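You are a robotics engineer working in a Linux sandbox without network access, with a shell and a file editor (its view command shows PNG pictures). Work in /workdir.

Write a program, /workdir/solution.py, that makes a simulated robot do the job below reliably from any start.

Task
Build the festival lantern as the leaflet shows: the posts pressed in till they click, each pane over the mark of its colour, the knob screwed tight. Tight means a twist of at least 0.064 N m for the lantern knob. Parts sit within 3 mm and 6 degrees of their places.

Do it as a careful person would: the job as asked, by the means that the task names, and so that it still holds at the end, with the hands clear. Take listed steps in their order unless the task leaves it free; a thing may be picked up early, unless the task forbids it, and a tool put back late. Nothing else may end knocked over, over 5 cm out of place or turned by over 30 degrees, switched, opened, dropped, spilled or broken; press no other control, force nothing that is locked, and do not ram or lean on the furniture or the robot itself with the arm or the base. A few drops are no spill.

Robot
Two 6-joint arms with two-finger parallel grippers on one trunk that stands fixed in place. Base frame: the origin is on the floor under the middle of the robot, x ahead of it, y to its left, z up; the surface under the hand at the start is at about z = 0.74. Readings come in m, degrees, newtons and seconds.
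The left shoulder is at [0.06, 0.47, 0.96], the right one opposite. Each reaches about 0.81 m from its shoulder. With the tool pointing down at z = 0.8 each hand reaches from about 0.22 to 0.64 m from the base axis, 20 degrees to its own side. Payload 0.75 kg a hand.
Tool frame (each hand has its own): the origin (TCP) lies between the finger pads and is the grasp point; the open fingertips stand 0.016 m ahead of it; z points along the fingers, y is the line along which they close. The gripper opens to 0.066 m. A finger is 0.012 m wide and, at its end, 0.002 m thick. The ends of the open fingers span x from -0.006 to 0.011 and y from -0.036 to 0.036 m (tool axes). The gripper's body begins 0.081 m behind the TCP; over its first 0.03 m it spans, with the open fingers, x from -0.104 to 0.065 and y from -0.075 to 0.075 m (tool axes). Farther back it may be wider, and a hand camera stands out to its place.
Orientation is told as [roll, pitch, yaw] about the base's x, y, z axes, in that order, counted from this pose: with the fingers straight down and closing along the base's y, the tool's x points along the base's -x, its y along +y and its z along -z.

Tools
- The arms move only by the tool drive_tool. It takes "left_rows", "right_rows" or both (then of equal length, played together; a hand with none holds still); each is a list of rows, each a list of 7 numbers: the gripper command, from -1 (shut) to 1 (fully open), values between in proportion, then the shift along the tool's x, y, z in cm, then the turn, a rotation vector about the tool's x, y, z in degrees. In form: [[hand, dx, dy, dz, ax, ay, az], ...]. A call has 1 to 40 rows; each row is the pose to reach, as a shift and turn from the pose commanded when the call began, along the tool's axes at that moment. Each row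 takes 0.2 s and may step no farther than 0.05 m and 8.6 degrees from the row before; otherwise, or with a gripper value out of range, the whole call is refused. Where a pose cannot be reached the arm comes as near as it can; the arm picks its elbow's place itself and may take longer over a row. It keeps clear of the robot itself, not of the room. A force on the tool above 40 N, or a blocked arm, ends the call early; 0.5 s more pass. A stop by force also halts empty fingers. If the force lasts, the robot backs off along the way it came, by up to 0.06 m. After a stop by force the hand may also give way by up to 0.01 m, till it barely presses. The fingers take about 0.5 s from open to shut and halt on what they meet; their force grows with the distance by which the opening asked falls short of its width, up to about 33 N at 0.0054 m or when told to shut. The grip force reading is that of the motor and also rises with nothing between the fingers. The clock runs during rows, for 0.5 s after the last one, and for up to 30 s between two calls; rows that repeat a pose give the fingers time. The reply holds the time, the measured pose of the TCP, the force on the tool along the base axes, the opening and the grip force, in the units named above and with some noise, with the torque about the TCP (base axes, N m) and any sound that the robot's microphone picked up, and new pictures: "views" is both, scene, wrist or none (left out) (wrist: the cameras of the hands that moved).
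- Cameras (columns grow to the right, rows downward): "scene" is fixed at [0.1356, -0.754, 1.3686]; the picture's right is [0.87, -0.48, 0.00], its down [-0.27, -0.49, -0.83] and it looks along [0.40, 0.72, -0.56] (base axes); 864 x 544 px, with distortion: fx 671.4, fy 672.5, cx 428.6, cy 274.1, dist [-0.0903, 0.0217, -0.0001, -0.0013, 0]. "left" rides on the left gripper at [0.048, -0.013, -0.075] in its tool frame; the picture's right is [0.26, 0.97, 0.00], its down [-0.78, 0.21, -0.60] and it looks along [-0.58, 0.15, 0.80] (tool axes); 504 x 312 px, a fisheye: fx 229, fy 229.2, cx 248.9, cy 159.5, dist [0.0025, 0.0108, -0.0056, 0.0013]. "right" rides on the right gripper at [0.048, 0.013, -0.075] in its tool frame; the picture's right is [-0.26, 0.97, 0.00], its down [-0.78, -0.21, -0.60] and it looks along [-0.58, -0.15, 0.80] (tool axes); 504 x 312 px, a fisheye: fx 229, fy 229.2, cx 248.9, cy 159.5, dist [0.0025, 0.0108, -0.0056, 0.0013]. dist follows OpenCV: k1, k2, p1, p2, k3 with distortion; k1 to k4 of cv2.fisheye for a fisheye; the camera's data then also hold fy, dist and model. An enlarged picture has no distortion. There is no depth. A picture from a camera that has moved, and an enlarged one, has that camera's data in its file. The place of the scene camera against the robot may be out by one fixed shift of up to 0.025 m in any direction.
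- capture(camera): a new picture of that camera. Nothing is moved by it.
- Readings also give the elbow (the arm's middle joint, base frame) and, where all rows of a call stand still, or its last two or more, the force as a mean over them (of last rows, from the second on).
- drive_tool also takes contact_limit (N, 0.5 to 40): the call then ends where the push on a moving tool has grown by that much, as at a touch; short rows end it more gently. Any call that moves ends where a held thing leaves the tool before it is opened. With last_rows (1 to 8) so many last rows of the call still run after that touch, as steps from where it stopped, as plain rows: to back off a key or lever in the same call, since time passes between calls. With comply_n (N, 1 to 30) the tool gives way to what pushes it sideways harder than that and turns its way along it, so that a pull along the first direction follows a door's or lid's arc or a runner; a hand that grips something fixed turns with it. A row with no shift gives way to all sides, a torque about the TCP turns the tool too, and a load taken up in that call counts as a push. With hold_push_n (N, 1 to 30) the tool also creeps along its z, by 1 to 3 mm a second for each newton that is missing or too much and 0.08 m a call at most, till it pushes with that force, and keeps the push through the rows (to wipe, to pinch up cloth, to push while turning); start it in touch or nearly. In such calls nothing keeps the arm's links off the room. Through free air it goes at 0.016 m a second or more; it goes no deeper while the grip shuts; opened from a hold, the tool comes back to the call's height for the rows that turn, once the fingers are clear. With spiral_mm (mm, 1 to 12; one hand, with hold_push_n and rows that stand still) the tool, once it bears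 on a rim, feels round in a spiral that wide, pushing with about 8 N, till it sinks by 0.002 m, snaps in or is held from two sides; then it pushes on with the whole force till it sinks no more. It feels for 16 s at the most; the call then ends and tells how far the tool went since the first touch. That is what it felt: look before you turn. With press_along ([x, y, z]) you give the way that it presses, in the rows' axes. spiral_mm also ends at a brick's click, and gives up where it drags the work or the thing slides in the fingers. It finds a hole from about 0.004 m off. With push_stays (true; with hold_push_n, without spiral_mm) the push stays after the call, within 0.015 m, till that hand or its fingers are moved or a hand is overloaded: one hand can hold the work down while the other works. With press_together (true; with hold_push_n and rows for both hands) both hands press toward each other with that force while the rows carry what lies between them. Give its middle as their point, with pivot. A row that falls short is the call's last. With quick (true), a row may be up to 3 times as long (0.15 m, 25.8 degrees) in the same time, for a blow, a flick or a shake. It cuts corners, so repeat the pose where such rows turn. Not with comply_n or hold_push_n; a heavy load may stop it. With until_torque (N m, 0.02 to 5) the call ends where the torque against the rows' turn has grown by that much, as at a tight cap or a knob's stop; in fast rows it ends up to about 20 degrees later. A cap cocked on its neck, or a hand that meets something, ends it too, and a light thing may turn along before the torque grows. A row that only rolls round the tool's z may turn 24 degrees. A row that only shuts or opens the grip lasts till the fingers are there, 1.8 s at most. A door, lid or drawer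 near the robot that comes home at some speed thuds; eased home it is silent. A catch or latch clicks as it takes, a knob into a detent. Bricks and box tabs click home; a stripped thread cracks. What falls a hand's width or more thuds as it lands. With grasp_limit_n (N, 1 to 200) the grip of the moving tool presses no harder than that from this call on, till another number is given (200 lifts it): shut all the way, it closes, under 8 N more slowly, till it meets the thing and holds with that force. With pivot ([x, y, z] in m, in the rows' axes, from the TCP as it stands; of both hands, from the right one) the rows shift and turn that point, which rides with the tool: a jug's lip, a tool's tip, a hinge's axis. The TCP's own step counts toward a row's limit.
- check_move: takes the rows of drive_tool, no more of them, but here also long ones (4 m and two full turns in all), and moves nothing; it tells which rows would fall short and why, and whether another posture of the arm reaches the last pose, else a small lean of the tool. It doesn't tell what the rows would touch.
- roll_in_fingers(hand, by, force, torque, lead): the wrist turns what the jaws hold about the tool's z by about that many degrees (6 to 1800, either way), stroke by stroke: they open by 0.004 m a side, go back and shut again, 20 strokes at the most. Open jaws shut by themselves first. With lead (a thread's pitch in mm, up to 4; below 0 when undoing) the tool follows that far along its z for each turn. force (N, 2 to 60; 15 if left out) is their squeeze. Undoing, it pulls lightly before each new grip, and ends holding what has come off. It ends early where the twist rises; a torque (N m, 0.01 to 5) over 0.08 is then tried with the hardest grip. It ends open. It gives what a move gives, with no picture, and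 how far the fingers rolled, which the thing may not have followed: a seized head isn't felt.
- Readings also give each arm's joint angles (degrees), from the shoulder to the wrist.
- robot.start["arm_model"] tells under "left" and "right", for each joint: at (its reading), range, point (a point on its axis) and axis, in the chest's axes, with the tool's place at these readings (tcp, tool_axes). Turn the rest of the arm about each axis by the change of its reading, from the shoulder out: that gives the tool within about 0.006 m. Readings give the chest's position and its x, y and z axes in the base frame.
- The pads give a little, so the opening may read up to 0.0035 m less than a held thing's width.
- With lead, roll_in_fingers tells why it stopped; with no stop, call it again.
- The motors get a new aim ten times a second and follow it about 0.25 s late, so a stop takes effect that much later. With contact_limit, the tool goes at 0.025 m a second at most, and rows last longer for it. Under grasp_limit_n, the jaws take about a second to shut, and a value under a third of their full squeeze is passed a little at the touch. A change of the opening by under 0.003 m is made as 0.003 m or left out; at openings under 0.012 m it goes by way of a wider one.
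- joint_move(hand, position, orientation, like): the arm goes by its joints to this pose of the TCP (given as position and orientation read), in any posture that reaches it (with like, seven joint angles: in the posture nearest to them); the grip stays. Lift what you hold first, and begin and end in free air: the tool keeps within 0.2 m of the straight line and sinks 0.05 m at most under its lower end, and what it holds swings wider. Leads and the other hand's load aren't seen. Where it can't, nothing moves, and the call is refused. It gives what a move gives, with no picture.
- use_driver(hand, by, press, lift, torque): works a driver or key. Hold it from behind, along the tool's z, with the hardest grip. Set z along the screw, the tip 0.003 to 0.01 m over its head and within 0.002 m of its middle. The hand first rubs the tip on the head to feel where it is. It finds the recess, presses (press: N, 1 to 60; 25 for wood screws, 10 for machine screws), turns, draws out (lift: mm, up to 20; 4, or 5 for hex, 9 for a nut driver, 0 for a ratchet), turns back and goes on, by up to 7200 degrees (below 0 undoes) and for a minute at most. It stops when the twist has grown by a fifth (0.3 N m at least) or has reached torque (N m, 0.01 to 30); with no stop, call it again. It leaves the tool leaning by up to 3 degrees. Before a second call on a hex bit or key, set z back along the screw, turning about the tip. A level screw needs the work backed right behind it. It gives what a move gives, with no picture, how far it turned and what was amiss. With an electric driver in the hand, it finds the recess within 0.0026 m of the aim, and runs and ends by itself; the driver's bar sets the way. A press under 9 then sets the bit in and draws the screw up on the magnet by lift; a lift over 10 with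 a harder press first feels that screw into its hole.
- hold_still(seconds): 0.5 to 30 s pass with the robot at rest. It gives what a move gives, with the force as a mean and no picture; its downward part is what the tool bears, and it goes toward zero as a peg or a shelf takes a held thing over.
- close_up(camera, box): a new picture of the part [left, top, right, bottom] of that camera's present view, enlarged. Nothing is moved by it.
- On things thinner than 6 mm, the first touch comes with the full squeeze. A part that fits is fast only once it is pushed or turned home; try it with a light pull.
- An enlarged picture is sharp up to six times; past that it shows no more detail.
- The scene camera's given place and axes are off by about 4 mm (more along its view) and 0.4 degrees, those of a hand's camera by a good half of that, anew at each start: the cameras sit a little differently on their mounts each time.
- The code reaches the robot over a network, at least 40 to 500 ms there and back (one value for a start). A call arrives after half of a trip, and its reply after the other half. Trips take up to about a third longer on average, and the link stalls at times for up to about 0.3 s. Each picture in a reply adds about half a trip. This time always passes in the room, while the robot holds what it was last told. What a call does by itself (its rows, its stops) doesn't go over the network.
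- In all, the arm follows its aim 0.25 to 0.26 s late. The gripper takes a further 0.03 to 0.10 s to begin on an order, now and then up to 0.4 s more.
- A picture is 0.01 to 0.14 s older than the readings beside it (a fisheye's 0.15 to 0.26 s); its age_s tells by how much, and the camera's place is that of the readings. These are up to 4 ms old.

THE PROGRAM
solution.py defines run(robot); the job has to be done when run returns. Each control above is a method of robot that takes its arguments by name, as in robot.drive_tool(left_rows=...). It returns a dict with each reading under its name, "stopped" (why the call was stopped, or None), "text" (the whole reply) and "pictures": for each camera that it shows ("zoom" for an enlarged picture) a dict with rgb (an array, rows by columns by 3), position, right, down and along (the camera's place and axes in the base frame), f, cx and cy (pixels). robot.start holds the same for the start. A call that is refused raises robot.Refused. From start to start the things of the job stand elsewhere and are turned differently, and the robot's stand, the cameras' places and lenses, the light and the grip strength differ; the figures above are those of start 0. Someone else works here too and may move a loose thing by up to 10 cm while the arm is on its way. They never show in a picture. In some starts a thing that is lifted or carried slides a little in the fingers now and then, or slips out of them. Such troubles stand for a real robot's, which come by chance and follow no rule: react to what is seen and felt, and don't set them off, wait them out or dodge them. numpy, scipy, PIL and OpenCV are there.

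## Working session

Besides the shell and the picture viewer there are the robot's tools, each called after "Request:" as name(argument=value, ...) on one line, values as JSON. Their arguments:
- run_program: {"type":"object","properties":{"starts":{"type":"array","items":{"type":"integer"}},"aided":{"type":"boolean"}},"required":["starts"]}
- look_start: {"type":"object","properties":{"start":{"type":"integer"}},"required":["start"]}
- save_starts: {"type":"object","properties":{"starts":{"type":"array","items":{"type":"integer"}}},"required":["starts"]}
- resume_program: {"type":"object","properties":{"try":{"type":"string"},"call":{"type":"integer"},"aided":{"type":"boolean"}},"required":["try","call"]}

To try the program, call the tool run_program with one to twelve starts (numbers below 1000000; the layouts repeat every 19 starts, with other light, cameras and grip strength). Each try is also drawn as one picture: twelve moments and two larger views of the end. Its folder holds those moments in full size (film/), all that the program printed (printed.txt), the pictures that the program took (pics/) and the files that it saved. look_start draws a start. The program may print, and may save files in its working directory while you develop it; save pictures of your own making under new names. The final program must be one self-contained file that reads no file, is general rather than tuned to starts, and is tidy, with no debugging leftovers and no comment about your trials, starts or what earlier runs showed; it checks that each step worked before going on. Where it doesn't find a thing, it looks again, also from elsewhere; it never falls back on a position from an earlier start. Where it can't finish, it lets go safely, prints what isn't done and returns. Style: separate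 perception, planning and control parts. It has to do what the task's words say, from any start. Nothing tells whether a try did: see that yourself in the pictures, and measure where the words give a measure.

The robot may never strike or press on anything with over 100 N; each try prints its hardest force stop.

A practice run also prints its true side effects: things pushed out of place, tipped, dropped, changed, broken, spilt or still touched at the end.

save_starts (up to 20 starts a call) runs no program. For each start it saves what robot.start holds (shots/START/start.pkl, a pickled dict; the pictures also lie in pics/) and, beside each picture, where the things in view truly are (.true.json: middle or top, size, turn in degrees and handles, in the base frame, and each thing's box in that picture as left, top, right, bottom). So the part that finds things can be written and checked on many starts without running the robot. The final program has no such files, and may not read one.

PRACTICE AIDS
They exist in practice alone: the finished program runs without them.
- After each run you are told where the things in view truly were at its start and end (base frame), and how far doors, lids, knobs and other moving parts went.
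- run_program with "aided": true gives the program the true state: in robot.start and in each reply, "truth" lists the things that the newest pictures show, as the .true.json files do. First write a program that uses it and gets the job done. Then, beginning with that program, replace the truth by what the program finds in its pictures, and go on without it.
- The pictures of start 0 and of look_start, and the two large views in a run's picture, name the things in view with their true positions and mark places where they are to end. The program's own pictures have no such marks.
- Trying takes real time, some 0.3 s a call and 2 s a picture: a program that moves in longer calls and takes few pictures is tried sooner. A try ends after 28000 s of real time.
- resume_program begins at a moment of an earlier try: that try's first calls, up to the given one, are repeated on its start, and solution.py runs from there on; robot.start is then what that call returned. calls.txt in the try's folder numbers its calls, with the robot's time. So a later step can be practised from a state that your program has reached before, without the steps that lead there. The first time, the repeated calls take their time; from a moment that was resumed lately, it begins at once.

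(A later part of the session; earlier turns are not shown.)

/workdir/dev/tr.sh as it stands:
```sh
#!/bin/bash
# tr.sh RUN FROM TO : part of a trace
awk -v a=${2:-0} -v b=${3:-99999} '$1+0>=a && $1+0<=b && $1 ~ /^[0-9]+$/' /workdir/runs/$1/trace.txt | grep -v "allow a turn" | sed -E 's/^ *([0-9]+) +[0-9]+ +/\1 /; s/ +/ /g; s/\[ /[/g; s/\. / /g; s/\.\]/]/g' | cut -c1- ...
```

```bash
cd /workdir; for d in runs/046_*; do echo $d; cat $d/offsets.txt 2>/dev/null; done; W=170 dev/tr.sh 046_start227 335 368 | grep -v "^ *File\|^    " | head -90
```

```text
runs/046_start217
before base [298, 32, 751] ring [-1, 0, 122] dome [-2, 2, 153]
after  base [298, 32, 751] ring [-1, 0, 122] dome [0, 0, 153]
before base [298, 32, 751] ring [0, 0, 122] dome [0, 2, 153]
after  base [298, 32, 751] ring [-1, 0, 122] dome [-1, 1, 153]
before base [298, 32, 751] ring [-1, 0, 122] dome [-1, 2, 153]
after  base [298, 32, 751] ring [-1, 0, 122] dome [-1, 0, 153]
runs/046_start224
before base [311, -6, 751] ring [0, 0, 122] dome [0, -2, 153] knob [0, -2, 187]
after  base [311, -6, 751] ring [0, 0, 122] dome [0, -1, 153] knob [0, -1, 187]
before base [311, -6, 751] ring [0, 0, 122] dome [-1, -1, 153] knob [-1, -1, 187]
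after  base [311, -6, 751] ring [0, 0, 122] dome [-1, 1, 153] knob [-1, 1, 187]
before base [311, -6, 751] ring [0, 0, 122] dome [0, -2, 153] knob [0, -2, 187]
after  base [311, -6, 751] ring [0, 0, 122] dome [-1, 0, 153] knob [-1, 0, 187]
runs/046_start226
before base [311, -22, 751] ring [1, 0, 122] dome [0, -1, 153]
after  base [311, -22, 751] ring [0, 1, 122] dome [-1, 1, 153]
before base [311, -22, 751] ring [1, -1, 122] dome [1, -2, 153]
after  base [311, -22, 751] ring [0, 0, 122] dome [-2, 0, 153]
before base [311, -22, 751] ring [0, -1, 122] dome [1, -2, 153]
after  base [311, -22, 751] ring [0, 0, 122] dome [-2, 0, 153]
runs/046_start227
runs/046_start228
before base [342, -27, 751] ring [0, -1, 122] dome [0, -2, 153]
after  base [342, -27, 751] ring [0, 0, 122] dome [0, -1, 153]
before base [342, -27, 751] ring [0, 0, 122] dome [-1, -1, 153]
after  base [342, -27, 751] ring [0, 0, 122] dome [0, -2, 153]
before base [342, -27, 751] ring [-1, 0, 122] dome [-2, 0, 153]
after  base [342, -27, 751] ring [0, -1, 122] dome [0, -2, 153]
runs/046_start231
before base [330, -17, 751] ring [0, 0, 122] dome [0, -2, 153]
after  base [330, -17, 751] ring [0, 0, 122] dome [-1, -1, 153]
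before base [330, -17, 751] ring [0, 0, 122] dome [-1, -1, 153]
after  base [330, -17, 751] ring [0, 0, 122] dome [0, 0, 153]
before base [330, -16, 751] ring [0, -1, 122] dome [-1, -2, 153]
after  base [330, -16, 751] ring [0, -1, 122] dome [0, -2, 153]
runs/046_start232
before base [291, -5, 751] ring [-1, -1, 122] dome [-1, -3, 153]
after  base [291, -5, 751] ring [-1, -1, 122] dome [-1, -2, 153]
before base [291, -6, 751] ring [-1, 0, 122] dome [-1, -2, 153]
after  base [291, -6, 751] ring [0, 0, 122] dome [-1, -1, 153]
before base [291, -6, 751] ring [-1, 0, 122] dome [-1, -2, 153]
after  base [291, -6, 751] ring [-1, 0, 122] dome [-1, -2, 153]
runs/046_start233
before base [288, -76, 751] ring [0, 0, 122] dome [0, -2, 153] knob [0, -2, 187]
after  base [288, -76, 751] ring [-1, 0, 122] dome [-2, 1, 153] knob [-2, 1, 187]
before base [288, -76, 751] ring [0, 0, 122] dome [-1, -2, 153] knob [-1, -2, 187]
after  base [288, -76, 751] ring [-1, 0, 122] dome [-2, 1, 153] knob [-2, 1, 187]
before base [288, -76, 751] ring [0, -1, 122] dome [0, -2, 153] knob [0, -2, 187]
after  base [288, -76, 751] ring [-1, 0, 122] dome [-2, 1, 153] knob [-2, 1, 187]
335 move_fingers op 29.7 f 0
336 creep 5 miss [0.5 -0.8 0.4 0 -0 0 ] F [0 -0.7 -2 ] op 29.7
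336 > check_seated left post
337 fit#139 base pic 337 share 0.63 n 719 [-0.2 1 0.6 0.1 0.1 0.4] at [289.2 -91.8 761.5]
337 > sits_right left post
337 fit#140 post pic 337 share 0.75 n 144 [0.7 0.4 -0.2 0 0.1 -0.4] at [262.8 -35.6 761.2]
337 < sits_right True
337 CKPT pressing a post in
337 > set_pane
337 > mount left pane
337 > take left pane
337 > approach left pane 0.0240 0.0321
338 go [257.4 158.3 888.5] [54 6 121 12 45 -43]
339 fit#141 pane pic 339 share 0.98 n 57 [-0.1 -0.6 0.5 0.2 -0.1 0.1] at [253.1 165.5 743.7]
340 creep 4 miss [0.9 -1 1.3 -0.4 -0.4 -0.3] F [-0.5 -0.3 1.1] op 23.8
341 creep 3 miss [1.4 -1.5 1 0.2 -0.2 -0.2] F [1.2 0 1.1] op 23.8
341 > close_in left
342 settle miss 0.21 calls 1 wl -0.20 q [54 9 122 12 41 -44]
343 sink [0.3 -0.8 0.9] F [0.2 0.1 0 ]
343 > pick_up left pane 0.0300
344 move_fingers op 2.0 f 33
345 creep 7 miss [1.6 -2.6 7.3 -0.9 -0.8 -0 ] F [-0.6 -0.8 -3.3] op 2.0
345 > put_in left pane
345 > line_up left pane
346 fit#142 held pane pic 346 share 0.94 n 101 [-0.4 0.7 0.1 -0.1 0.1 -0.1] at [255.6 161.8 780.9]
347 go [243.7 -64.7 998.7] [68 43 38 10 94 -55]
348 fit#143 base pic 348 share 0.75 n 1060 [0.3 -0.8 -1.2 -0.1 -0.1 -0.5] at [289.4 -92.6 760.3]
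349 fit#144 held pane pic 349 share 0.73 n 78 [0.3 -0.8 1 0 -0.3 0.7] at [248 -61.5 895.8]
350 creep 3 miss [0.8 -0 -5.2 0.2 0.4 0 ] F [-0.1 0.6 0.1] op 2.0
351 creep 1 miss [0.8 0.9 -0.5 0.3 -0.1 0.1] F [3.7 -7.9 1.5] op 2.0
351 > lower left pane
351 > enter left pane
355 settle miss 0.57 calls 4 wl 0.01 q [68 42 41 10 91 -57]
356 sink [2.8 -3.4 11.3] F [-2 6.5 8.9]
356 height 114.3
356 < enter False
356 < lower False
356 height 114.3
357 creep 2 miss [-1.6 -1.2 0.9 0.1 -0 0.1] F [-2.7 6.9 -1.2] op 2.0
357 > line_up left pane
358 fit#145 held pane pic 358 share 0.92 n 100 [-0.5 -1.7 -7.9 -1.6 0.6 -0 ] at [245.9 -68.4 879 ]
358 RAISE Trouble the seat of the pane is out of reach
358 Traceback (most recent call last):
358 > give_up
358 > set_down left pane
359 creep 2 miss [-0.1 0.6 0.7 -0.2 -0.1 0.1] F [-1.1 6.2 -1.9] op 2.0
360 go [255.8 156.6 895.9] [54 7 118 9 50 -41]
361 creep 3 miss [-0.2 -0.1 2.9 -0.3 -0.6 0.1] F [0.1 0.8 0.7] op 2.0
362 creep 4 miss [-1.4 -0.2 3.5 -0.7 -0.1 0.1] F [-0.9 0.3 8.1] op 2.0
363 move_fingers op 22.0 f 0
364 creep 4 miss [1.4 -0.4 8 -1 -0.9 -0 ] F [0.1 0.3 -1.8] op 22.0
364 > park left
365 go [356.6 518.5 1043.6] [-10 -10 105 1 86 0]
366 move_fingers op 49.8 f 0
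367 creep 4 miss [-1.2 0 4.9 -0.3 -1 -0.1] F [0.2 -0.5 -2.6] op 49.8
367 > park right
368 go [359 -520.5 1048.7] [-9 -10 105 -2 87 3]
```

View /workdir/runs/046_start227/film.png

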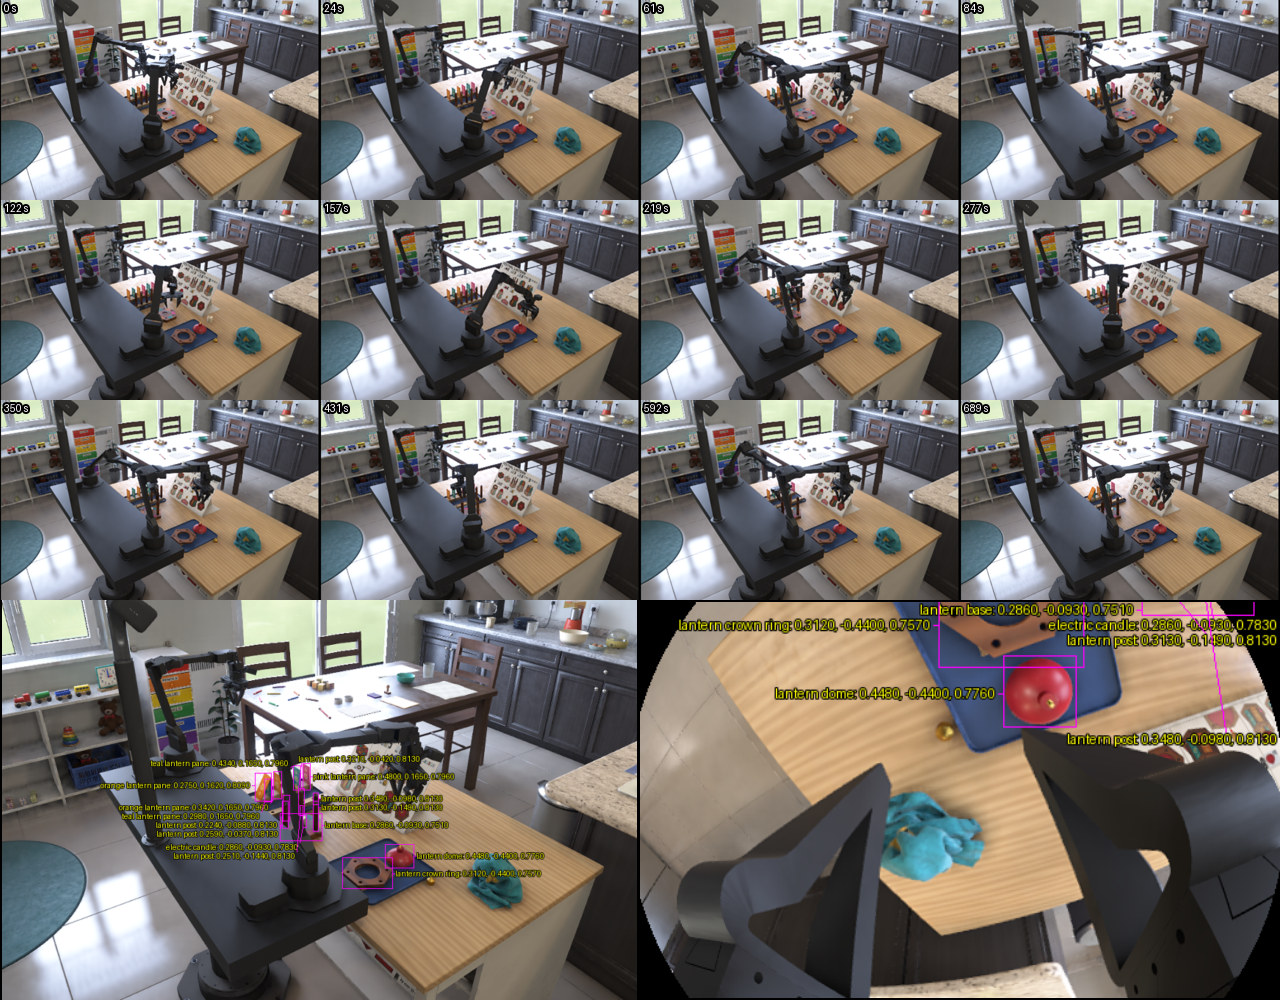

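```bash
cd /workdir && sed -n 150,413p dev/src/e_world.py
```

```text
def view_posture(chain, target, distance, roll=0.0, tilt=0.0, lean=0.0, off=22 * DEG):
    """Joint angles at which the camera sees a point from a distance, so far off the tool's axis, or None."""
    rotation = tool_rotation(bearing(target - chain.shoulder) + roll, tilt, lean)
    sight = chain.mount[:3, 3] * [1, 0, 1] + distance * np.array([-np.sin(off), 0, np.cos(off)])
    return chain.joints(frame(rotation, target - rotation @ sight))


def free_view(chain, clearance, target, distance, *angles):
    """Like view_posture, but from farther off where the hand would otherwise come near to something."""
    for more in np.arange(0, 0.2, 0.025):
        q = view_posture(chain, target, distance + more, *angles)
        if q is not None and clearance(chain.pose(q)) > 0.025:
            return q
    return None


def grips_at(point, yaws, tilts, spot=PAD):
    """Poses of the tool, in a thing's frame, with a spot of the tool at a point. Takes millimetres and degrees."""
    return [frame(tool_rotation(yaw * DEG, tilt * DEG), np.array(point) * MM) @ shift(*-spot)
            for tilt in tilts for yaw in yaws]


def turned(poses, angles):
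    return [upright((0, 0, 0), angle * DEG) @ pose for angle in angles for pose in poses]


class Handling:
    """How one kind of part is taken and put in. Lengths are given in millimetres.

    width is what the fingers close on and opening how far they open for it; angles are the turns that
    leave the part as it was; foot is its lowest point and depth how far that goes into the seat;
    lift frees it from where it stood, and watch is the height from which the seat shows past it.
    """

    def __init__(self, grips, width, opening, angles=(), depth=0, lift=0, watch=0, foot=0, spare_grips=()):
        self.grips, self.spare_grips, self.angles = grips, spare_grips, angles
        self.width, self.opening, self.depth = width * MM, opening * MM, depth * MM
        self.lift, self.watch, self.foot = lift * MM, watch * MM, UP * foot * MM


ROUND, SIXFOLD, TWOFOLD = range(0, 360, 20), range(0, 360, 60), (0, 180)
HANDLING = {
    "candle": Handling(grips_at((0, 0, 31), ROUND, (15, 25, 35)), 38, 62, ROUND, 6, 25, 25),
    "post": Handling(grips_at((0, 0, 82), range(30, 390, 60), (0, 12, 22, 32)), 17, 38, SIXFOLD, 13, 32, 15, foot=-13),
    "pane": Handling(turned([grips_at((tilt / 3, 0, 92), [0], [tilt])[0] for tilt in (0, 12, -12, 24, -24)], TWOFOLD),
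                     3, 24, TWOFOLD, 106, 30, 20),
    "ring": Handling(turned(grips_at((0, 54.8, 7), TWOFOLD, (0, 12, -12)), SIXFOLD), 29, 52, SIXFOLD, 10, 25, 20),
    "dome": Handling(grips_at((0, 0, 48), ROUND, (0, 12, 24, 34)), 23, 48, ROUND, 6, 25, 25),
    "knob": Handling(turned(grips_at((-PAD[0] / MM, 0, 9.5), [0], [0]), ROUND), 24, 44, ROUND, 5, 25, 42,
                     spare_grips=[grip for z in (9.5, 15.5) for grip in grips_at((0, 0, z), ROUND, (0, 8, 16))]),
    "base": Handling(turned(grips_at((0, 48.1, -2), TWOFOLD, (0, 15, -15)), SIXFOLD), 57, 66),
}
RIGHTING_LIFT = 40 * MM
PIN_GRIPS = grips_at((0, 0, POST_BODY / MM - 1), range(30, 390, 60), (0, 12, 22), FINGERTIP)


def lantern_grips(parts):
    """The grips by which the lantern, with these parts on it, is best drawn over the table, and their handling."""
    panes, posts, candles, rings, domes = ([part.local for part in parts if part.kind == kind]
                                           for kind in ("pane", "post", "candle", "ring", "dome"))
    for kind, tops in (("dome", domes), ("ring", rings)):
        if tops:
            return [tops[0] @ grip for grip in HANDLING[kind].grips], HANDLING[kind]
    if panes:
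        return [pane @ grip for pane in panes for grip in grips_at((0, 0, 92), TWOFOLD, [0])], HANDLING["pane"]
    if posts:
        return [upright(post[:3, 3], bearing(post[:3, 3])) @ grip
                for post in posts for grip in grips_at((0, 0, 99), (90, 270), [0])], HANDLING["post"]
    if candles:
        return grips_at((0, 0, 14), ROUND, (0, 15)), HANDLING["candle"]
    return HANDLING["base"].grips, HANDLING["base"]


def pinched(thing, grip):
    """A part's pose in the tool's frame once the fingers have centred it. A pane also lies flat between them."""
    pose = shift(y=-apply(thing.local @ grip, PAD)[1]) @ thing.local
    flatten = turn(np.cross((pose @ grip)[:3, 1], (0, 1, 0))) if thing.kind == "pane" else np.eye(3)
    return frame(flatten, PAD - flatten @ PAD) @ pose


def rise_over(thing, grip):
    """How far above a grip the fingertips are clear of the thing."""
    return apply(thing.pose, thing.shape.corners)[:, 2].max() - apply(thing.pose @ grip, PAD)[2] + 0.02


def short_of(thing, grip, distance):
    """The tool's pose so far before a grip. It comes from above, but to a toppled part along its fingers."""
    return thing.pose @ grip @ shift(z=-distance) if thing.toppled else shift(z=distance) @ thing.pose @ grip


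def strain(q):
    """How awkward a posture is: near 0 for an easy one."""
    if q is None:
        return np.inf
    elbow, forearm, wrist, roll = q[2:] / DEG
    return (max(52 - elbow, 0) / 14) ** 2 + (max(40 - wrist, 0) / 18) ** 2 + (forearm / 45) ** 2 + (roll / 130) ** 2


def calibration_postures(chain, clearance, base, count):
    """Postures that show the base and differ as much as they can; the plainest one comes first."""
    pool = []
    for angles in itertools.product((0, 40, -40, 80, -80), (10, -12, 28), (0, 25, -25)):
        q = free_view(chain, clearance, base[:3, 3], 0.25, *np.array(angles) * DEG)
        eye = None if q is None else (chain.pose(q) @ chain.mount)[:3, 3]
        if strain(q) < 2.5 and ROBOT_PLATE.hides(eye, apply(base, BASE.corners), 0.01).mean() < 0.2:
            pool.append(q)
    chosen = pool[:1]
    while len(chosen) < min(count, len(pool)):
        chosen.append(max(pool, key=lambda q: min(norm((q - other) * [1, 1, 1, 1.5, 1, 0.7]) for other in chosen)))
    return chosen[:1] + sorted(chosen[1:], key=lambda q: q[5])


def strain_over(chain, pose, rise):
    """The strain of going straight up and down between a pose and a height above it."""
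    low = chain.joints(pose)
    return np.inf if low is None else max(strain(low), strain(chain.joints(shift(z=rise) @ pose, low)))


def slant(grip, scale):
    return ((np.pi - tilt_of(grip)) / scale) ** 2


def crowding(room):
    return np.inf if room < 1.5 * MM else (max(9 * MM - room, 0) / (5 * MM)) ** 2


def shunned(thing, tool):
    """A cost for closing the fingers along a line on which they have missed the thing before."""
    return sum(3 * (tool[:3, 1] @ axis) ** 8 for axis in thing.failed_grips)


def choose_seat(chain, clearance, handling, seat, held):
    """The easiest of the ways in which a part held like this fits its seat: the cost and the part's pose."""
    best = (np.inf, None)
    for angle in handling.angles:
        pose = seat @ upright((0, 0, 0), angle * DEG)
        cost = strain_over(chain, pose @ inv(held), handling.depth + handling.watch)
        if cost < best[0]:
            best = min(best, (cost + crowding(clearance(pose @ inv(held))), pose), key=lambda option: option[0])
    return best


def choose_grip(chain, world, thing, seat):
    """The grip by which a part is most easily taken and put in its seat, or None."""
    handling = thing.handling
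    clearance = Clearance(world, (handling.width, handling.opening), ignore=[thing])

    def first_cost(grip):
        pose = thing.pose @ grip
        rise = max(rise_over(thing, grip), handling.lift)
        return strain_over(chain, pose, rise) + slant(grip, 35 * DEG) + shunned(thing, pose)

    best = (np.inf, None)
    for grips in (handling.grips, handling.spare_grips):
        for cost, grip in sorted(((first_cost(grip), grip) for grip in grips), key=lambda option: option[0]):
            if cost < best[0]:
                cost += crowding(clearance(thing.pose @ grip))
            if cost < best[0]:
                cost += choose_seat(chain, clearance, handling, seat, inv(grip))[0]
            if cost < best[0]:
                best = (cost, grip)
        if best[1] is not None:
            break
    return best[1]


def lying_grips(thing):
    """Grips across the waist of a toppled part, each with a cost for how far it is from a square and central one."""
    axis, waist = thing.pose[:3, 2], apply(thing.pose, UP * WAISTS[thing.kind])
    for yaw, tilt, higher in itertools.product(range(0, 360, 15), (45, 35, 20, 0, -20, -35, -45), (0, 2, 4)):
        rotation = tool_rotation(bearing(axis) + yaw * DEG, tilt * DEG)
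        askew = np.arcsin(rotation[:, 1] @ axis)
        if abs(askew) < 18 * DEG:
            grip = inv(thing.pose) @ frame(rotation, waist + UP * higher * MM) @ shift(*-PAD)
            yield (askew / (8 * DEG)) ** 2 + higher ** 2 / 5 + shunned(thing, rotation), grip


def choose_righting(chain, world, thing):
    """How a toppled part is best set on its foot: the grip and the tool's pose for letting go, or None twice.

    It is let go where it first stood, since the ground there is flat and free, or else where it lies.
    """
    clearance = Clearance(world, (thing.handling.width, thing.handling.opening), ignore=[thing])
    passage = Clearance(world, (thing.handling.width + 8 * MM, thing.handling.opening))
    middle = apply(thing.pose, UP * MIDDLES[thing.kind])
    grounds = [(0, thing.slot[:3, 3]), (4, (*middle[:2], apply(thing.pose, thing.shape.corners)[:, 2].min()))]

    def effort(tool):
        cost = strain_over(chain, tool, RIGHTING_LIFT)
        return cost + 3 * crowding(clearance(tool)) if cost < np.inf else cost

    def can_come(grip):
        return chain.joints(short_of(thing, grip, RIGHTING_LIFT)) is not None and passage(thing.pose @ grip) > 0

    best = (np.inf, None, None)
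    grips = [(cost + effort(thing.pose @ grip), grip) for cost, grip in lying_grips(thing) if can_come(grip)]
    for grip_cost, grip in sorted(grips, key=lambda option: option[0]):
        for (ground_cost, ground), tilt, yaw in itertools.product(grounds, (45, -45, 35, -35, 20, -20), ROUND):
            rotation = tool_rotation(yaw * DEG, tilt * DEG) @ grip[:3, :3].T
            cost = grip_cost + ground_cost + tilt_of(rotation) / (6 * DEG)
            if cost < best[0]:
                end = shift(*ground) @ shift(z=2 * MM) @ resting_pose(thing.kind, rotation) @ grip
                best = min(best, (cost + effort(end), grip, end), key=lambda option: option[0])
    return best[1:]


def choose_touch(chain, clearance, thing, grips):
    """The easiest of these grips on a thing that stays where it is: the cost and the grip."""
    options = [(strain_over(chain, thing.pose @ grip, rise_over(thing, grip)) + slant(grip, 7 * DEG), grip)
               for grip in grips]
    return min(((cost + crowding(clearance(thing.pose @ grip)), grip) for cost, grip in options if cost < np.inf),
               key=lambda option: option[0], default=(np.inf, None))


def choose_screwing(chain, knob):
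    """The grip along the knob's axis from which the wrist can roll on farthest: the cost and the grip."""
    postures = [(chain.joints(shift(z=rise_over(knob, grip) + 4 * MM) @ knob.pose @ grip), grip)
                for grip in knob.handling.grips]
    q, grip = min(postures, key=lambda option: np.inf if option[0] is None else chain.roll_sense * option[0][-1])
    return (np.inf, None) if q is None else (strain(q), grip)


def haul_poses(start, move, angle):
    count = int(max(norm(move) / (6 * MM), abs(angle) / (4 * DEG))) + 2
    return [upright(start[:3, 3] + move * share, yaw_of(start) + angle * share) for share in np.linspace(0, 1, count)]


def choose_haul(chain, clearance, grips, poses):
    """The easiest grip by which the lantern can be drawn through these poses: the cost and the grip."""
    best = (np.inf, None)
    for grip in grips:
        cost, q = strain_over(chain, poses[0] @ grip, 0.04) + slant(grip, 20 * DEG), None
        worst = strain_over(chain, poses[-1] @ grip, 0.04)
        for pose in poses[::3]:
            if cost + worst < best[0]:
                q = chain.joints(pose @ grip, q)
                worst = max(worst, strain(q) + crowding(clearance(pose @ grip)))
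        if cost + worst < best[0]:
            best = (cost + worst, grip)
    return best


def choose_work_place(room, base, left, right):
    """A place for the lantern that both arms reach well, and to which the base can slide over bare table."""
    def away(chain):
        return norm((GRID - chain.shoulder)[..., :2], axis=2)

    excesses = [(2, away(right) - 0.525), (1, away(left) - 0.55), (1, away(left) - 0.59), (2, 0.29 - GRID[..., 0]),
                (1.3, 0.094 - room), (1.7, 0.106 - room), (0.02, norm(GRID - base, axis=2))]
    cost = sum(weight * np.maximum(excess, 0) for weight, excess in excesses)
    start = np.array(np.unravel_index(norm(GRID - base, axis=2).argmin(), cost.shape))
    least = min(room[tuple(start)], 0.084)
    for cell in zip(*np.unravel_index(np.argsort(cost, axis=None), cost.shape)):
        if room[tuple(np.linspace(start, cell, 30).round().astype(int).T)].min() >= least:
            return GRID[cell]


def choose_facing(chain, place):
    """The way that the middle one of three bays is to face. Far out, the hand only reaches oblique bays."""
    way = (chain.shoulder - place)[:2]
    return bearing(way) + (30 * DEG if norm(way) > 0.575 else 0)
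```

```bash
cd /workdir/dev && cat fits.py | head -30; python3 fits.py 046_start227 142 144 145; grep -n "def fit_slid" -A22 src/c_vision.py; cat src/d_chain.py | sed -n 1,125p
```

```text
# fits.py RUN n1 n2 ... : overlays of fits -> tmp/a.png
from lib import *
r=Run(sys.argv[1]); ims=[]
for n in sys.argv[2:]:
    raw=n.endswith('r'); f=r.fits[int(n.rstrip('r'))]; p=r.pic(index=f['index'][0]); p.name+=' #%s %.2f'%(n,f['share'])
    ims.append(draw(p,[] if raw else [(Group([(SHAPES[k],T) for k,T in f['members']]),f['pose'])],1.2 if len(sys.argv)<6 else .9 if len(sys.argv)<11 else .72,[(SHAPES[k],T) for k,T in f['others'] if k],1.15))
save(ims,cols=min(len(ims),4 if len(ims)<9 else 5))
208:def fit_slid(picture, shape, expected, covariance, others, slides):
209-    """Like fit_pose, but follows a thing that lies far out or has slid along its own z by one of these lengths."""
210-    fit = fit_pose(picture, shape, expected, covariance, others)
211-    for _ in range(2):
212-        if surprise(expected, fit.pose, covariance) < 3:
213-            break
214-        expected, again = fit.pose, fit_pose(picture, shape, fit.pose, covariance, others)
215-        if again.share < fit.share + 0.02:
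216-            break
217-        fit = again
218-    fits = [(fit.share, fit)]
219-    for slide in slides:
220-        start = fit.pose @ shift(z=slide)
221-        other = refine_pose(picture, shape, start, start, covariance, others)
222-        fits.append((other.share - 0.04 - 3 * abs(slide), other))
223-    return max(fits, key=lambda option: option[0])[1]
224-
225-
226-def tints_of(rgb):
227-    """Colours as the logarithms of red over green, of blue over green and of their brightness."""
228-    logs = np.log(np.asarray(rgb, np.float32) + 10)
229-    return np.stack([logs[..., 0] - logs[..., 1], logs[..., 2] - logs[..., 1], logs.mean(-1)], -1)
230-
# ======================================================================================
# Planning
# ======================================================================================

JOINTS = [0, 1, 3, 4, 5, 6]          # the readings hold one entry that is no joint
LEAST_ELBOW = 33 * DEG               # straighter than this the arm cannot be placed well
LEAST_WRIST = 14 * DEG               # and straighter than this the wrist winds up
LIMIT_MARGIN = 7 * DEG


def tool_rotation(yaw, tilt=0.0, lean=0.0):
    """Fingers down and turned by yaw; tilt swings them away from the camera, lean to the side."""
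    return turn(UP * yaw) @ turn([0, -tilt, 0]) @ turn([lean, 0, 0]) @ FINGERS_DOWN


def camera_pose(picture):
    axes = np.array([picture["right"], picture["down"], picture["along"]], float).T
    return frame(Rotation.from_matrix(axes).as_matrix(), picture["position"])


class Chain:
    """The kinematics of one arm. Joint angles are always those that the motors read."""

    def __init__(self, start, side):
        model = start["arm_model"][side]
        chest = frame(np.array(start["chest axes"]).T, start["chest position"])
        self.home = np.array(model["at"])[JOINTS] * DEG
        self.axes = unit(np.array(model["axis"])[JOINTS] @ chest[:3, :3].T)
        self.points = apply(chest, np.array(model["point"])[JOINTS])
        self.limits = np.array(model["range"])[JOINTS] * DEG + [LIMIT_MARGIN, -LIMIT_MARGIN]
        self.limits[[2, 4], 0] = LEAST_ELBOW, LEAST_WRIST
        axes = Rotation.from_matrix(np.array(model["tool_axes"]).T).as_matrix()
        self.tool = chest @ frame(axes, model["tcp"])
        self.shoulder = self.points[1]
        self.roll_sense = np.sign(self.axes[-1] @ self.tool[:3, 2])      # of the last joint about the tool's z
        self.hand_length = norm(self.tool[:3, 3] - self.points[4])
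        self.given_mount = inv(self.tool) @ camera_pose(start["pictures"][side])
        self.mount = self.given_mount
        self.offsets = np.zeros(6)

    def links(self, q):
        """The tool's pose as the motors read it, with each joint's axis and point."""
        pose, axes, points = np.eye(4), np.empty((6, 3)), np.empty((6, 3))
        for j, (axis, point, angle) in enumerate(zip(self.axes, self.points, q - self.home)):
            axes[j], points[j] = pose[:3, :3] @ axis, pose[:3, :3] @ point + pose[:3, 3]
            rotation = turn(axis * angle)
            pose = pose @ frame(rotation, point - rotation @ point)
        return pose @ self.tool, axes, points

    def read_pose(self, q):
        return self.links(q)[0]

    def pose(self, q):
        """Where the tool truly is."""
        return self.links(q + self.offsets)[0]

    def jacobian(self, q, point):
        """How a point that rides with the tool shifts and turns with each joint."""
        _, axes, points = self.links(q + self.offsets)
        return np.vstack([np.cross(axes, point - points).T, axes.T])

    def read_joints(self, target, seed):
        """The joint angles near the seed at which the motors read this pose, or None."""
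        q = np.array(seed, float)
        for _ in range(30):
            pose, axes, points = self.links(q)
            error = np.r_[target[:3, 3] - pose[:3, 3],
                          cv2.Rodrigues(target[:3, :3] @ pose[:3, :3].T)[0].ravel()]
            if np.abs(error).max() < 2e-5:
                return q
            jac = np.vstack([np.cross(axes, pose[:3, 3] - points).T, axes.T])
            step = np.linalg.solve(jac.T @ jac + 1e-7 * np.eye(6), jac.T @ error)
            q += step * min(1, 0.5 / np.abs(step).max())
        return None

    def wrist(self, pose):
        return pose[:3, 3] - self.hand_length * pose[:3, 2]

    def stretch(self, pose):
        return norm(self.wrist(pose) - self.shoulder)

    def joints(self, target, seed=None, slack=0.0):
        """The joint angles, within their limits and the slack, that truly bring the tool to a pose, or None."""
        if not 0.2 < self.stretch(target) < 0.603:
            return None
        if seed is None:
            azimuth = bearing(self.wrist(target) - self.shoulder)
            roll = wrap(bearing(target[:3, 1]) - np.pi / 2 - azimuth)
            seed = np.array([azimuth * self.axes[0, 2], 0.5, 1.3, 0.0, 1.3, 0.0])
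            seed[5] = roll * np.sign(self.links(seed)[1][5, 2])
        q = self.read_joints(target, seed + self.offsets)
        if q is None:
            return None
        q -= self.offsets
        return q if np.all((q > self.limits[:, 0] - slack) & (q < self.limits[:, 1] + slack)) else None

    def sharpen(self, q, read_pose, turn_error):
        """Joint angles that are known only roughly, made exact by the pose that was read with them."""
        pose, axes, points = self.links(q)
        weights = 1 / np.r_[[0.05 * MM] * 3, [turn_error] * 3]
        jac = np.vstack([np.cross(axes, pose[:3, 3] - points).T, axes.T]) * weights[:, None]
        error = gap(pose, read_pose) * weights
        return q + np.linalg.solve(jac.T @ jac + np.eye(6) / (0.05 * DEG) ** 2, jac.T @ error)

    def nudge(self, q, target, tip, fixed, give=0.15 * MM):
        """Joint angles near q that bring the tip, a point of the tool, to where the target pose has it.

        The fixed joints stay as they are; the tool's tilt and, by give, the tip's height make up for that.
        """
        weights = 1 / np.r_[0.1 * MM, 0.1 * MM, give, 1 * DEG, 1 * DEG, 0.5 * DEG]
        free = np.setdiff1d(np.arange(6), fixed)
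        q = q.copy()
        for _ in range(2):
            pose = self.pose(q)
            error = np.r_[apply(target, tip) - apply(pose, tip), gap(pose, target)[3:]] * weights
            jac = self.jacobian(q, apply(pose, tip))[:, free] * weights[:, None]
            q[free] += np.linalg.solve(jac.T @ jac + np.eye(len(free)) / (3 * DEG) ** 2, jac.T @ error)
        return q

    def line(self, q, target, step):
        """Joint angles along the straight way of the tool to a pose, or None."""
        start = self.pose(q)
        move = gap(start, target)
        count = int(np.ceil(max(norm(move[:3]) / step, norm(move[3:]) / (5 * DEG), 1)))
        path = []
```

View /workdir/tmp/a.png

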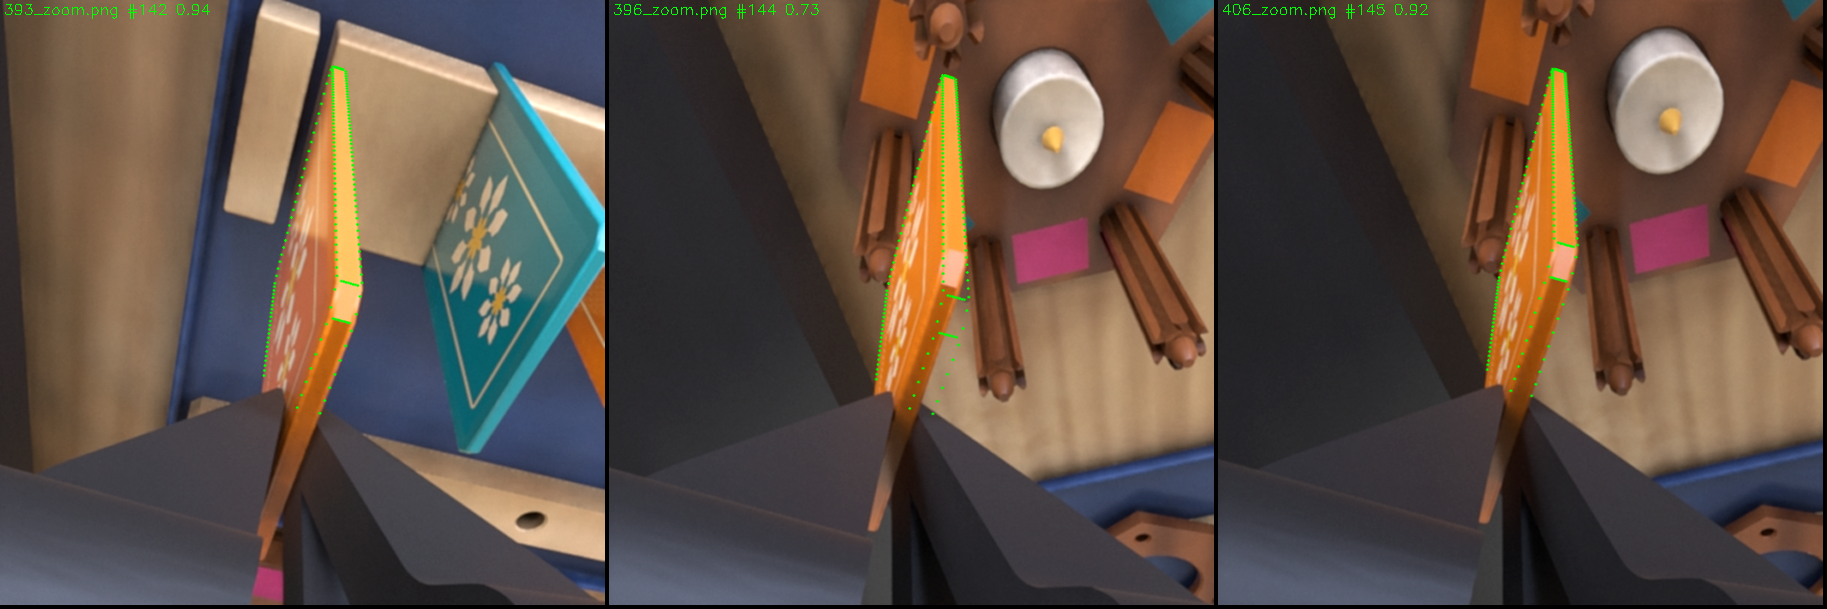

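```bash
cd /workdir/dev && sed -n 125,186p src/d_chain.py; sed -n 95,150p src/e_world.py
```

```text
        path = []
        for share in np.arange(1, count + 1) / count:
            q = self.joints(frame(turn(move[3:] * share) @ start[:3, :3], start[:3, 3] + move[:3] * share), q, 5 * DEG)
            if q is None:
                return None
            path.append(q)
        return path

    def swing(self, q, goal):
        """Joint angles from one posture to another: the wrist goes straight and never winds up."""
        first, last = self.pose(q), self.pose(goal)
        a, b = self.wrist(first), self.wrist(last)
        far = max(norm(b - a), norm(last[:3, 3] - first[:3, 3]))
        count = int(np.ceil(max(far / 0.035, np.abs(goal - q).max() / (6.5 * DEG), 1)))
        path = []
        for share in np.arange(1, count) / count:
            between = q + (goal - q) * share
            rotation = self.pose(between)[:3, :3]
            found = self.joints(frame(rotation, a + (b - a) * share + self.hand_length * rotation[:, 2]), between)
            path.append(between if found is None else found)
        return path + [goal]


def calibrate(chains, sightings):
    """Fits joint offsets and camera mounts to sightings of the lantern base.

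    A sighting holds the arm's side, its joint angles, the base's pose in the camera's frame
    and a key that is the same for all sightings of the base in one place. Returns the base's
    pose for each key.
    """
    sides, keys = list(chains), sorted({s[3] for s in sightings})
    first = {}
    for side, q, seen, key in reversed(sightings):
        pose = chains[side].pose(q) @ chains[side].mount @ seen
        first[key] = [pose[0, 3], pose[1, 3], yaw_of(pose)]
    spread = np.tile(np.r_[[1.5 * DEG] * 6, [2 * MM] * 3, [0.25 * DEG] * 3], len(sides))

    def unpack(x):
        arms = {side: (x[12 * i:12 * i + 6], chains[side].given_mount @ twist(x[12 * i + 6:12 * i + 12]))
                for i, side in enumerate(sides)}
        rest = x[len(spread):]
        bases = {key: upright((*rest[1 + 3 * i:3 + 3 * i], rest[0]), rest[3 + 3 * i]) for i, key in enumerate(keys)}
        return arms, bases

    def errors(x):
        arms, bases = unpack(x)
        out = [x[:len(spread)] / spread, [(x[len(spread)] - TABLE - BASE_HEIGHT) / (2 * MM)]]
        for side, q, seen, key in sightings:
            offsets, mount = arms[side]
            miss = inv(bases[key]) @ chains[side].read_pose(q + offsets) @ mount @ seen
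            out += [miss[:3, 3] / (0.25 * MM), cv2.Rodrigues(miss[:3, :3])[0].ravel() / (0.1 * DEG)]
        return np.concatenate(out)

    guess = np.concatenate([np.r_[chains[side].offsets, untwist(inv(chains[side].given_mount) @ chains[side].mount)]
                            for side in sides] + [[TABLE + BASE_HEIGHT]] + [first[key] for key in keys])
    rough = least_squares(errors, guess, x_scale=0.01, max_nfev=10).x
    arms, bases = unpack(least_squares(errors, rough, x_scale=0.01, loss="soft_l1", f_scale=2, max_nfev=15).x)
    for side, (offsets, mount) in arms.items():
        chains[side].offsets, chains[side].mount = offsets, mount
    return bases


        room = min(corners[:, 2].min() - self.floor, 0.03)
        near = self.cloud[self.cloud[:, 2] > corners[:, 2].min() - 0.03]
        local = apply(inv(tool), near[norm(near - tool[:3, 3], axis=1) < 0.3])
        for planes, (low, high) in zip(self.planes, self.bounds):
            points = local[np.all((local > low) & (local < high), axis=1)]
            if len(points):
                room = min(room, (points @ planes[:, :3].T + planes[:, 3]).max(1).min())
        return room


ROUTE_MARGIN = 0.018


def plan_route(chain, clearance, q, goal):
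    """Joint angles along a way between two postures that keeps clear of everything, or None."""
    ends = [chain.pose(q), chain.pose(goal)]
    rooms = [clearance(end) for end in ends]

    def free_leg(a, b):
        path = chain.swing(a, b)
        for before, after in zip([a] + path, path):
            for pose in (chain.pose((before + after) / 2), chain.pose(after)):
                need = min(room - 2 * MM + 0.25 * norm(pose[:3, 3] - end[:3, 3]) for end, room in zip(ends, rooms))
                if clearance(pose) < min(need, ROUTE_MARGIN):
                    return None
        return path

    def through(vias):
        stops, path = [q, *vias, goal], []
        for a, b in zip(stops, stops[1:]):
            leg = None if b is None else free_leg(a, b)
            if leg is None:
                return None
            path += leg + leg[-1:]
        return path

    def raised(seed, z):
        pose = chain.pose(seed)
        pose[2, 3] = max(pose[2, 3], z)
        inward = unit((chain.shoulder - pose[:3, 3]) * [1, 1, 0])
        options = (chain.joints(frame(position=inward * back) @ pose, seed) for back in np.arange(0, 0.13, 0.01))
        return next((option for option in options if option is not None), None)

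    def proposals():
        yield []
        for z in np.arange(min(end[2, 3] for end in ends) + 0.03, 1.13, 0.025):
            yield [raised(end, z) for end, pose in zip((q, goal), ends) if pose[2, 3] < z]
        random = np.random.default_rng(0)
        for _ in range(150):
            seeds = [q + (goal - q) * share for share in np.sort(random.random(random.integers(1, 3)))]
            yield [chain.joints(frame(position=random.normal((0, 0, 0.05), 0.06)) @ chain.pose(seed), seed)
                   for seed in seeds]

    return next((path for path in map(through, proposals()) if path), None)
```

```bash
cd /workdir/dev && sed -n 95,207p src/c_vision.py; cat lib.py | head -50; grep -n "HELD_PANE" -B22 src/b_shapes.py | sed -n 1,10p; grep -n "def make_pane" -A22 src/b_shapes.py
```

```text
        agreement = np.einsum("nsc,nc->ns", unit(relative), tints)
        gate = np.where(tints.any(1)[:, None], np.clip(agreement * 2 - 0.4, 0, 1), 1)
        self.response = np.tanh((strength / 0.025) ** 1.5) * gate * picture.lens.inside(lines, 1)
        self.peaks = np.zeros(self.response.shape, bool)
        middle = self.steepness[:, 1:-1]
        self.peaks[:, 1:-1] = (middle > self.steepness[:, :-2]) & (middle >= self.steepness[:, 2:])
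        steepest = self.steepness.max(1, keepdims=True) + 1e-6
        self.quality = self.peaks * self.response * np.sqrt(self.steepness / steepest)

    def scores(self, steps, blur):
        """How well the edges are met after each of these twists."""
        kernel = np.exp(-0.5 * (np.arange(-3 * blur, 3 * blur + 0.1, self.SPACING) / blur) ** 2)
        side = len(kernel) // 2
        padded = np.pad(self.quality, ((0, 0), (side, len(kernel))))
        spread = np.max([padded[:, i:i + len(self.offsets)] * k for i, k in enumerate(kernel)], axis=0)
        spread[:, [0, -1]] = 0
        spread = (spread * self.weight[:, None]).astype(np.float32)
        rows = np.arange(self.count)
        out = []
        for chunk in np.array_split(steps, len(steps) // 2000 + 1):
            index = np.clip(np.rint(chunk @ self.jacobian.T / self.SPACING).astype(int) + self.half, 0, 2 * self.half)
            out.append(spread[rows, index].sum(1))
        return np.concatenate(out)

    def match(self, reach):
        """For each scan line the offset of the likeliest edge, in pixels, and its strength."""
        sigma = np.maximum(reach * self.scale / 1.5, 1.2)[:, None]
        i = np.clip((self.quality * np.exp(-0.5 * (self.offsets / sigma) ** 2)).argmax(1), 1, 2 * self.half - 1)
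        rows = np.arange(self.count)
        before, top, after = (self.steepness[rows, i + k] for k in (-1, 0, 1))
        fine = np.clip(0.5 * (before - after) / np.minimum(before - 2 * top + after, -1e-6), -1, 1)
        return self.offsets[i] + fine * self.SPACING, self.response[rows, i] * self.peaks[rows, i]


class Fit:
    """A pose found in a picture, with the share and the count of the expected edge points that were met."""

    def __init__(self, pose, share=0.0, count=0):
        self.pose, self.share, self.count = pose, share, count


def spread_of(shifts, turns, about=np.eye(4)):
    """A covariance of a thing's twists, from deviations in millimetres and degrees of a frame on it."""
    rotation, place = about[:3, :3], about[:3, 3]
    carry = np.block([[rotation, np.cross(place, rotation.T).T], [np.zeros((3, 3)), rotation]])
    return carry @ np.diag(np.r_[np.broadcast_to(shifts, 3) * MM, np.broadcast_to(turns, 3) * DEG] ** 2) @ carry.T


def scan_poses(picture, shape, pose, covariance, others, keep):
    """The best few poses on a grid that spans the uncertainty of the given pose."""
    root = np.linalg.cholesky(covariance)
    probes = Probes(picture, shape, pose, 0, others)
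    if not probes.count:
        return [pose]
    effect = probes.jacobian @ root
    probes = Probes(picture, shape, pose, 2.5 * norm(effect / probes.scale[:, None], axis=1).max(), others)
    values, directions = np.linalg.eigh(effect.T @ effect / len(effect))
    sizes = np.sqrt(np.maximum(values, 1e-12))
    cell = 1.2
    while np.prod(2 * np.floor(2.5 * sizes / cell) + 1) > 30000:
        cell *= 1.15
    grid = np.stack(np.meshgrid(*[np.arange(-n, n + 1) * cell / size for size, n in
                                  zip(sizes, np.floor(2.5 * sizes / cell))]), -1).reshape(-1, 6)
    grid = grid[norm(grid, axis=1) < 3.2]
    steps = grid @ directions.T @ root.T
    scores = probes.scores(steps, 0.75 * cell) / probes.count - 0.004 * (grid ** 2).sum(1)
    best = []
    for _ in range(keep):
        i = scores.argmax()
        best.append(pose @ twist(steps[i]))
        scores[norm((grid - grid[i]) * sizes, axis=1) < 2.5 * cell] = -np.inf
        if np.isinf(scores.max()):
            break
    return best


def refine_pose(picture, shape, pose, expected, covariance, others):
    """Pulls the thing's edges onto those of the picture, from a pose that is nearly right."""
    stiffness = inv(covariance)
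    fit = Fit(pose)
    for reach in REACHES:
        probes = Probes(picture, shape, pose, reach, others)
        if not probes.count:
            return fit
        offsets, strengths = probes.match(reach)
        jacobian, scale, weight = probes.jacobian, probes.scale, probes.weight
        noise = np.hypot(0.3, 0.1 * MM * scale)
        drift = untwist(inv(expected) @ pose)
        step = np.zeros(6)
        for width in np.geomspace(np.maximum(reach * scale / 2, noise), noise, 6):
            miss = offsets - jacobian @ step
            trust = 0.25 * weight * strengths / (1 + (miss / width) ** 2) ** 2 / noise ** 2
            information = jacobian.T @ (jacobian * trust[:, None]) + stiffness
            step = np.linalg.solve(information, jacobian.T @ (trust * offsets) - stiffness @ drift)
        pose = pose @ twist(step)
        met = weight * np.minimum(2 * strengths, 1) * np.exp(-0.5 * ((offsets - jacobian @ step) / (2 * noise)) ** 2)
        fit = Fit(pose, met.sum() / weight.sum(), met.sum())
    return fit


def surprise(expected, pose, covariance):
    """The square of how many deviations a pose lies from the expected one."""
    drift = untwist(inv(expected) @ pose)
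    return drift @ np.linalg.solve(covariance, drift)


def fit_pose(picture, shape, expected, covariance, others, keep=3):
    """The pose near the expected one at which the shape fits the picture best. The others may hide parts of it."""
    fits = [refine_pose(picture, shape, pose, expected, covariance, others)
            for pose in scan_poses(picture, shape, expected, covariance, others, keep)]
    return max(fits, key=lambda fit: fit.share - 0.004 * surprise(expected, fit.pose, covariance))


import pickle,json,glob,os,sys,time
from sol import *
np.set_printoptions(suppress=True,precision=2,linewidth=200)
class Fake: pass
class Run:
    def __init__(s,folder,recal=False):
        s.folder=folder if os.path.isdir(folder) else '/workdir/runs/'+folder
        d=pickle.load(open(s.folder+'/log.pkl','rb')); s.log,s.meta,s.moves,s.notes,s.fits=d['log'],d['pics'],d['moves'],d['notes'],d.get('fits')
        s.files=[f for f in sorted(glob.glob(s.folder+'/pics/*.png'),key=lambda f:int(os.path.basename(f).split('_')[0])) if not os.path.basename(f).startswith('000_')]
        st=dict(s.log[0][2])
        if 'arm_model' not in st or 'left' not in st['pictures'] or 'right' not in st['pictures']: st=pickle.load(open('/workdir/shots/%d/start.pkl'%(int(s.folder.split('start')[-1].split('_')[0])%19),'rb'))
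        for c in st['pictures']: st['pictures'][c]['rgb']=np.zeros((312,504,3))
        r=Fake(); r.start=st; s.arms={k:Arm(r,k) for k in ('left','right')}
        s.recal=recal
        for n in s.notes:
            if isinstance(n[0],str) and n[0]=='cal':
                for k,(o,m) in n[1].items(): s.arms[k].chain.offsets,s.arms[k].chain.mount=o,m
        s.byfile={}
        js=[json.load(open(f[:-4]+'.json')) for f in s.files]; j=0
        for m in s.meta:
            for k in range(j,len(js)):
                if abs(js[k]['f']-m['f'])<1e-6 and abs(js[k]['cx']-m['cx'])<1e-6 and norm(np.array(js[k]['position'])-m['position'])<1e-6:
                    m['file']=s.files[k]; m['json']=js[k]; j=k+1; s.byfile[int(os.path.basename(s.files[k]).split('_')[0])]=m; break
    def pic(s,n=None,index=None):
        m=s.byfile[n] if index is None else s.meta[index]; d=dict(m['json']); d['rgb']=cv2.imread(m['file'])[...,::-1].copy(); a=s.arms[m['side']]
        tool=a.chain.pose(m['q']) if s.recal else m['tool']
        p=Picture(d,tool@a.chain.mount if s.recal else m['pose'],a.fingers(tool,m['opening'])); p.q,p.tool,p.opening,p.name=m['q'],tool,m['opening'],os.path.basename(m['file']); return p
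def ray(p,uv):
    m=(np.array(uv,float)-p.lens.centre)/p.lens.focal
    if p.lens.fisheye is not None:
        m=least_squares(lambda a:p.lens.project(np.r_[unit(a)*np.sin(norm(a)),np.cos(norm(a))])-uv,m).x
        return p.pose[:3,:3]@np.r_[unit(m)*np.sin(norm(m)),np.cos(norm(m))]
    return unit(p.pose[:3,:3]@np.r_[m,1])
def on_z(p,uv,z):
    d=ray(p,uv); return p.eye+d*(z-p.eye[2])/d[2]
def tri(obs):
    A=0;b=0
    for p,uv in obs:
        d=ray(p,uv); M=np.eye(3)-np.outer(d,d); A=A+M; b=b+M@p.eye
    x=np.linalg.solve(A,b); return x,[round(norm(np.cross(x-p.eye,ray(p,uv)))*1e3,2) for p,uv in obs]
def ortho(p,o,ex,ey,xr,yr,px,grid=5):
    xs=np.arange(xr[0],xr[1],1/px); ys=np.arange(yr[1],yr[0],-1/px); X,Y=np.meshgrid(xs,ys)
    P=np.array(o)+X[...,None]*1e-3*np.array(ex)+Y[...,None]*1e-3*np.array(ey)
    im=cv2.remap(p.rgb,p.project(P).astype('f4'),None,cv2.INTER_CUBIC).clip(0,255).astype('u1')[...,::-1].copy()
    if grid:
        ov=im.copy()
        for x in range(int(np.ceil(xr[0]/grid))*grid,int(xr[1])+1,grid): u=int(round((x-xr[0])*px)); cv2.line(ov,(u,0),(u,len(ys)),(255,255,255)); cv2.putText(im,str(x),(u+2,12),0,.4,(0,255,255)); cv2.putText(ov,str(x),(u+2,12),0,.4,(0,255,255))
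        for y in range(int(np.ceil(yr[0]/grid))*grid,int(yr[1])+1,grid): v=int(round((yr[1]-y)*px)); cv2.line(ov,(0,v),(len(xs),v),(255,255,255)); cv2.putText(im,str(y),(2,v-2),0,.4,(0,255,255)); cv2.putText(ov,str(y),(2,v-2),0,.4,(0,255,255))
        im=cv2.addWeighted(im,.7,ov,.3,0)
    return im
178-    """The tray with its two racks. The frame lies on the table under the first post, x along the row."""
179-    batten = np.array([(-13, -14), (243, -14), (247, -10), (247, 10), (243, 14), (-13, 14), (-17, 10), (-17, -10)])
180-    rails = [[(-15, y, 24), (245, y, 24)] for y in (97, 143)]
181-    lines = [along_path(np.c_[batten, np.full(8, 19)] * MM, 5 * MM)]
182-    lines += [along_path(np.array(rail) * MM, 5 * MM, closed=False) for rail in rails]
183-    solids = [np.array([(x, y, z) for x, y in batten for z in (4, 19)]), box((-17, 247), (97, 143), (4, 24))]
184-    return Shape([corners * MM for corners in solids] + tray_sides((-23, 253), (-42, 192)), lines=lines)
185-
186-
187-def make_tray():
138:def make_panes():
139-    """A pane by its outline, and by all the edges of its rim, which show from close by.
140-
141-    The frame lies in the middle of the foot, with y across the faces.
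142-    """
143-    outline = [(22.5, 0), (25.5, 3), (25.5, 101), (22.5, 104)]
144-    outline += [(-x, z) for x, z in reversed(outline)]
145-    faces = np.array([[(x, y, z) for x, z in outline] for y in (-1.5, 1.5)]) * MM
146-    lines = [along_path(face, 2 * MM) for face in faces]
147-    lines += [along_path(pair, 0.25 * MM, closed=False, trim=0.4 * MM) for pair in zip(*faces)]
148-    return Shape(outlined=[np.vstack(faces)]), Shape([np.vstack(faces)], lines=lines)
149-
150-
151-def make_ring():
152-    """The frame lies in the middle of the underside, with x toward a hole."""
153-    piece = np.array([(80, 0), (60, 34.64), (36.1, 20.85), (41.7, 0)]) * MM
154-    pieces = [apply(upright((0, 0, 0), 60 * DEG * k), [(x, side * y, z) for x, y in piece for z in (0, RING_HEIGHT)])
155-              for k in range(6) for side in (1, -1)]
156-    lines = [along_path(polygon(80 * MM, RING_HEIGHT, 6), 3 * MM, trim=2 * MM), round_edge(41.7 * MM, RING_HEIGHT)]
157-    lines += [round_edge(6.3 * MM, RING_HEIGHT, socket_pose(k)[:3, 3]) for k in range(6)]
158-    return Shape(pieces, lines=lines)
159-
160-
```

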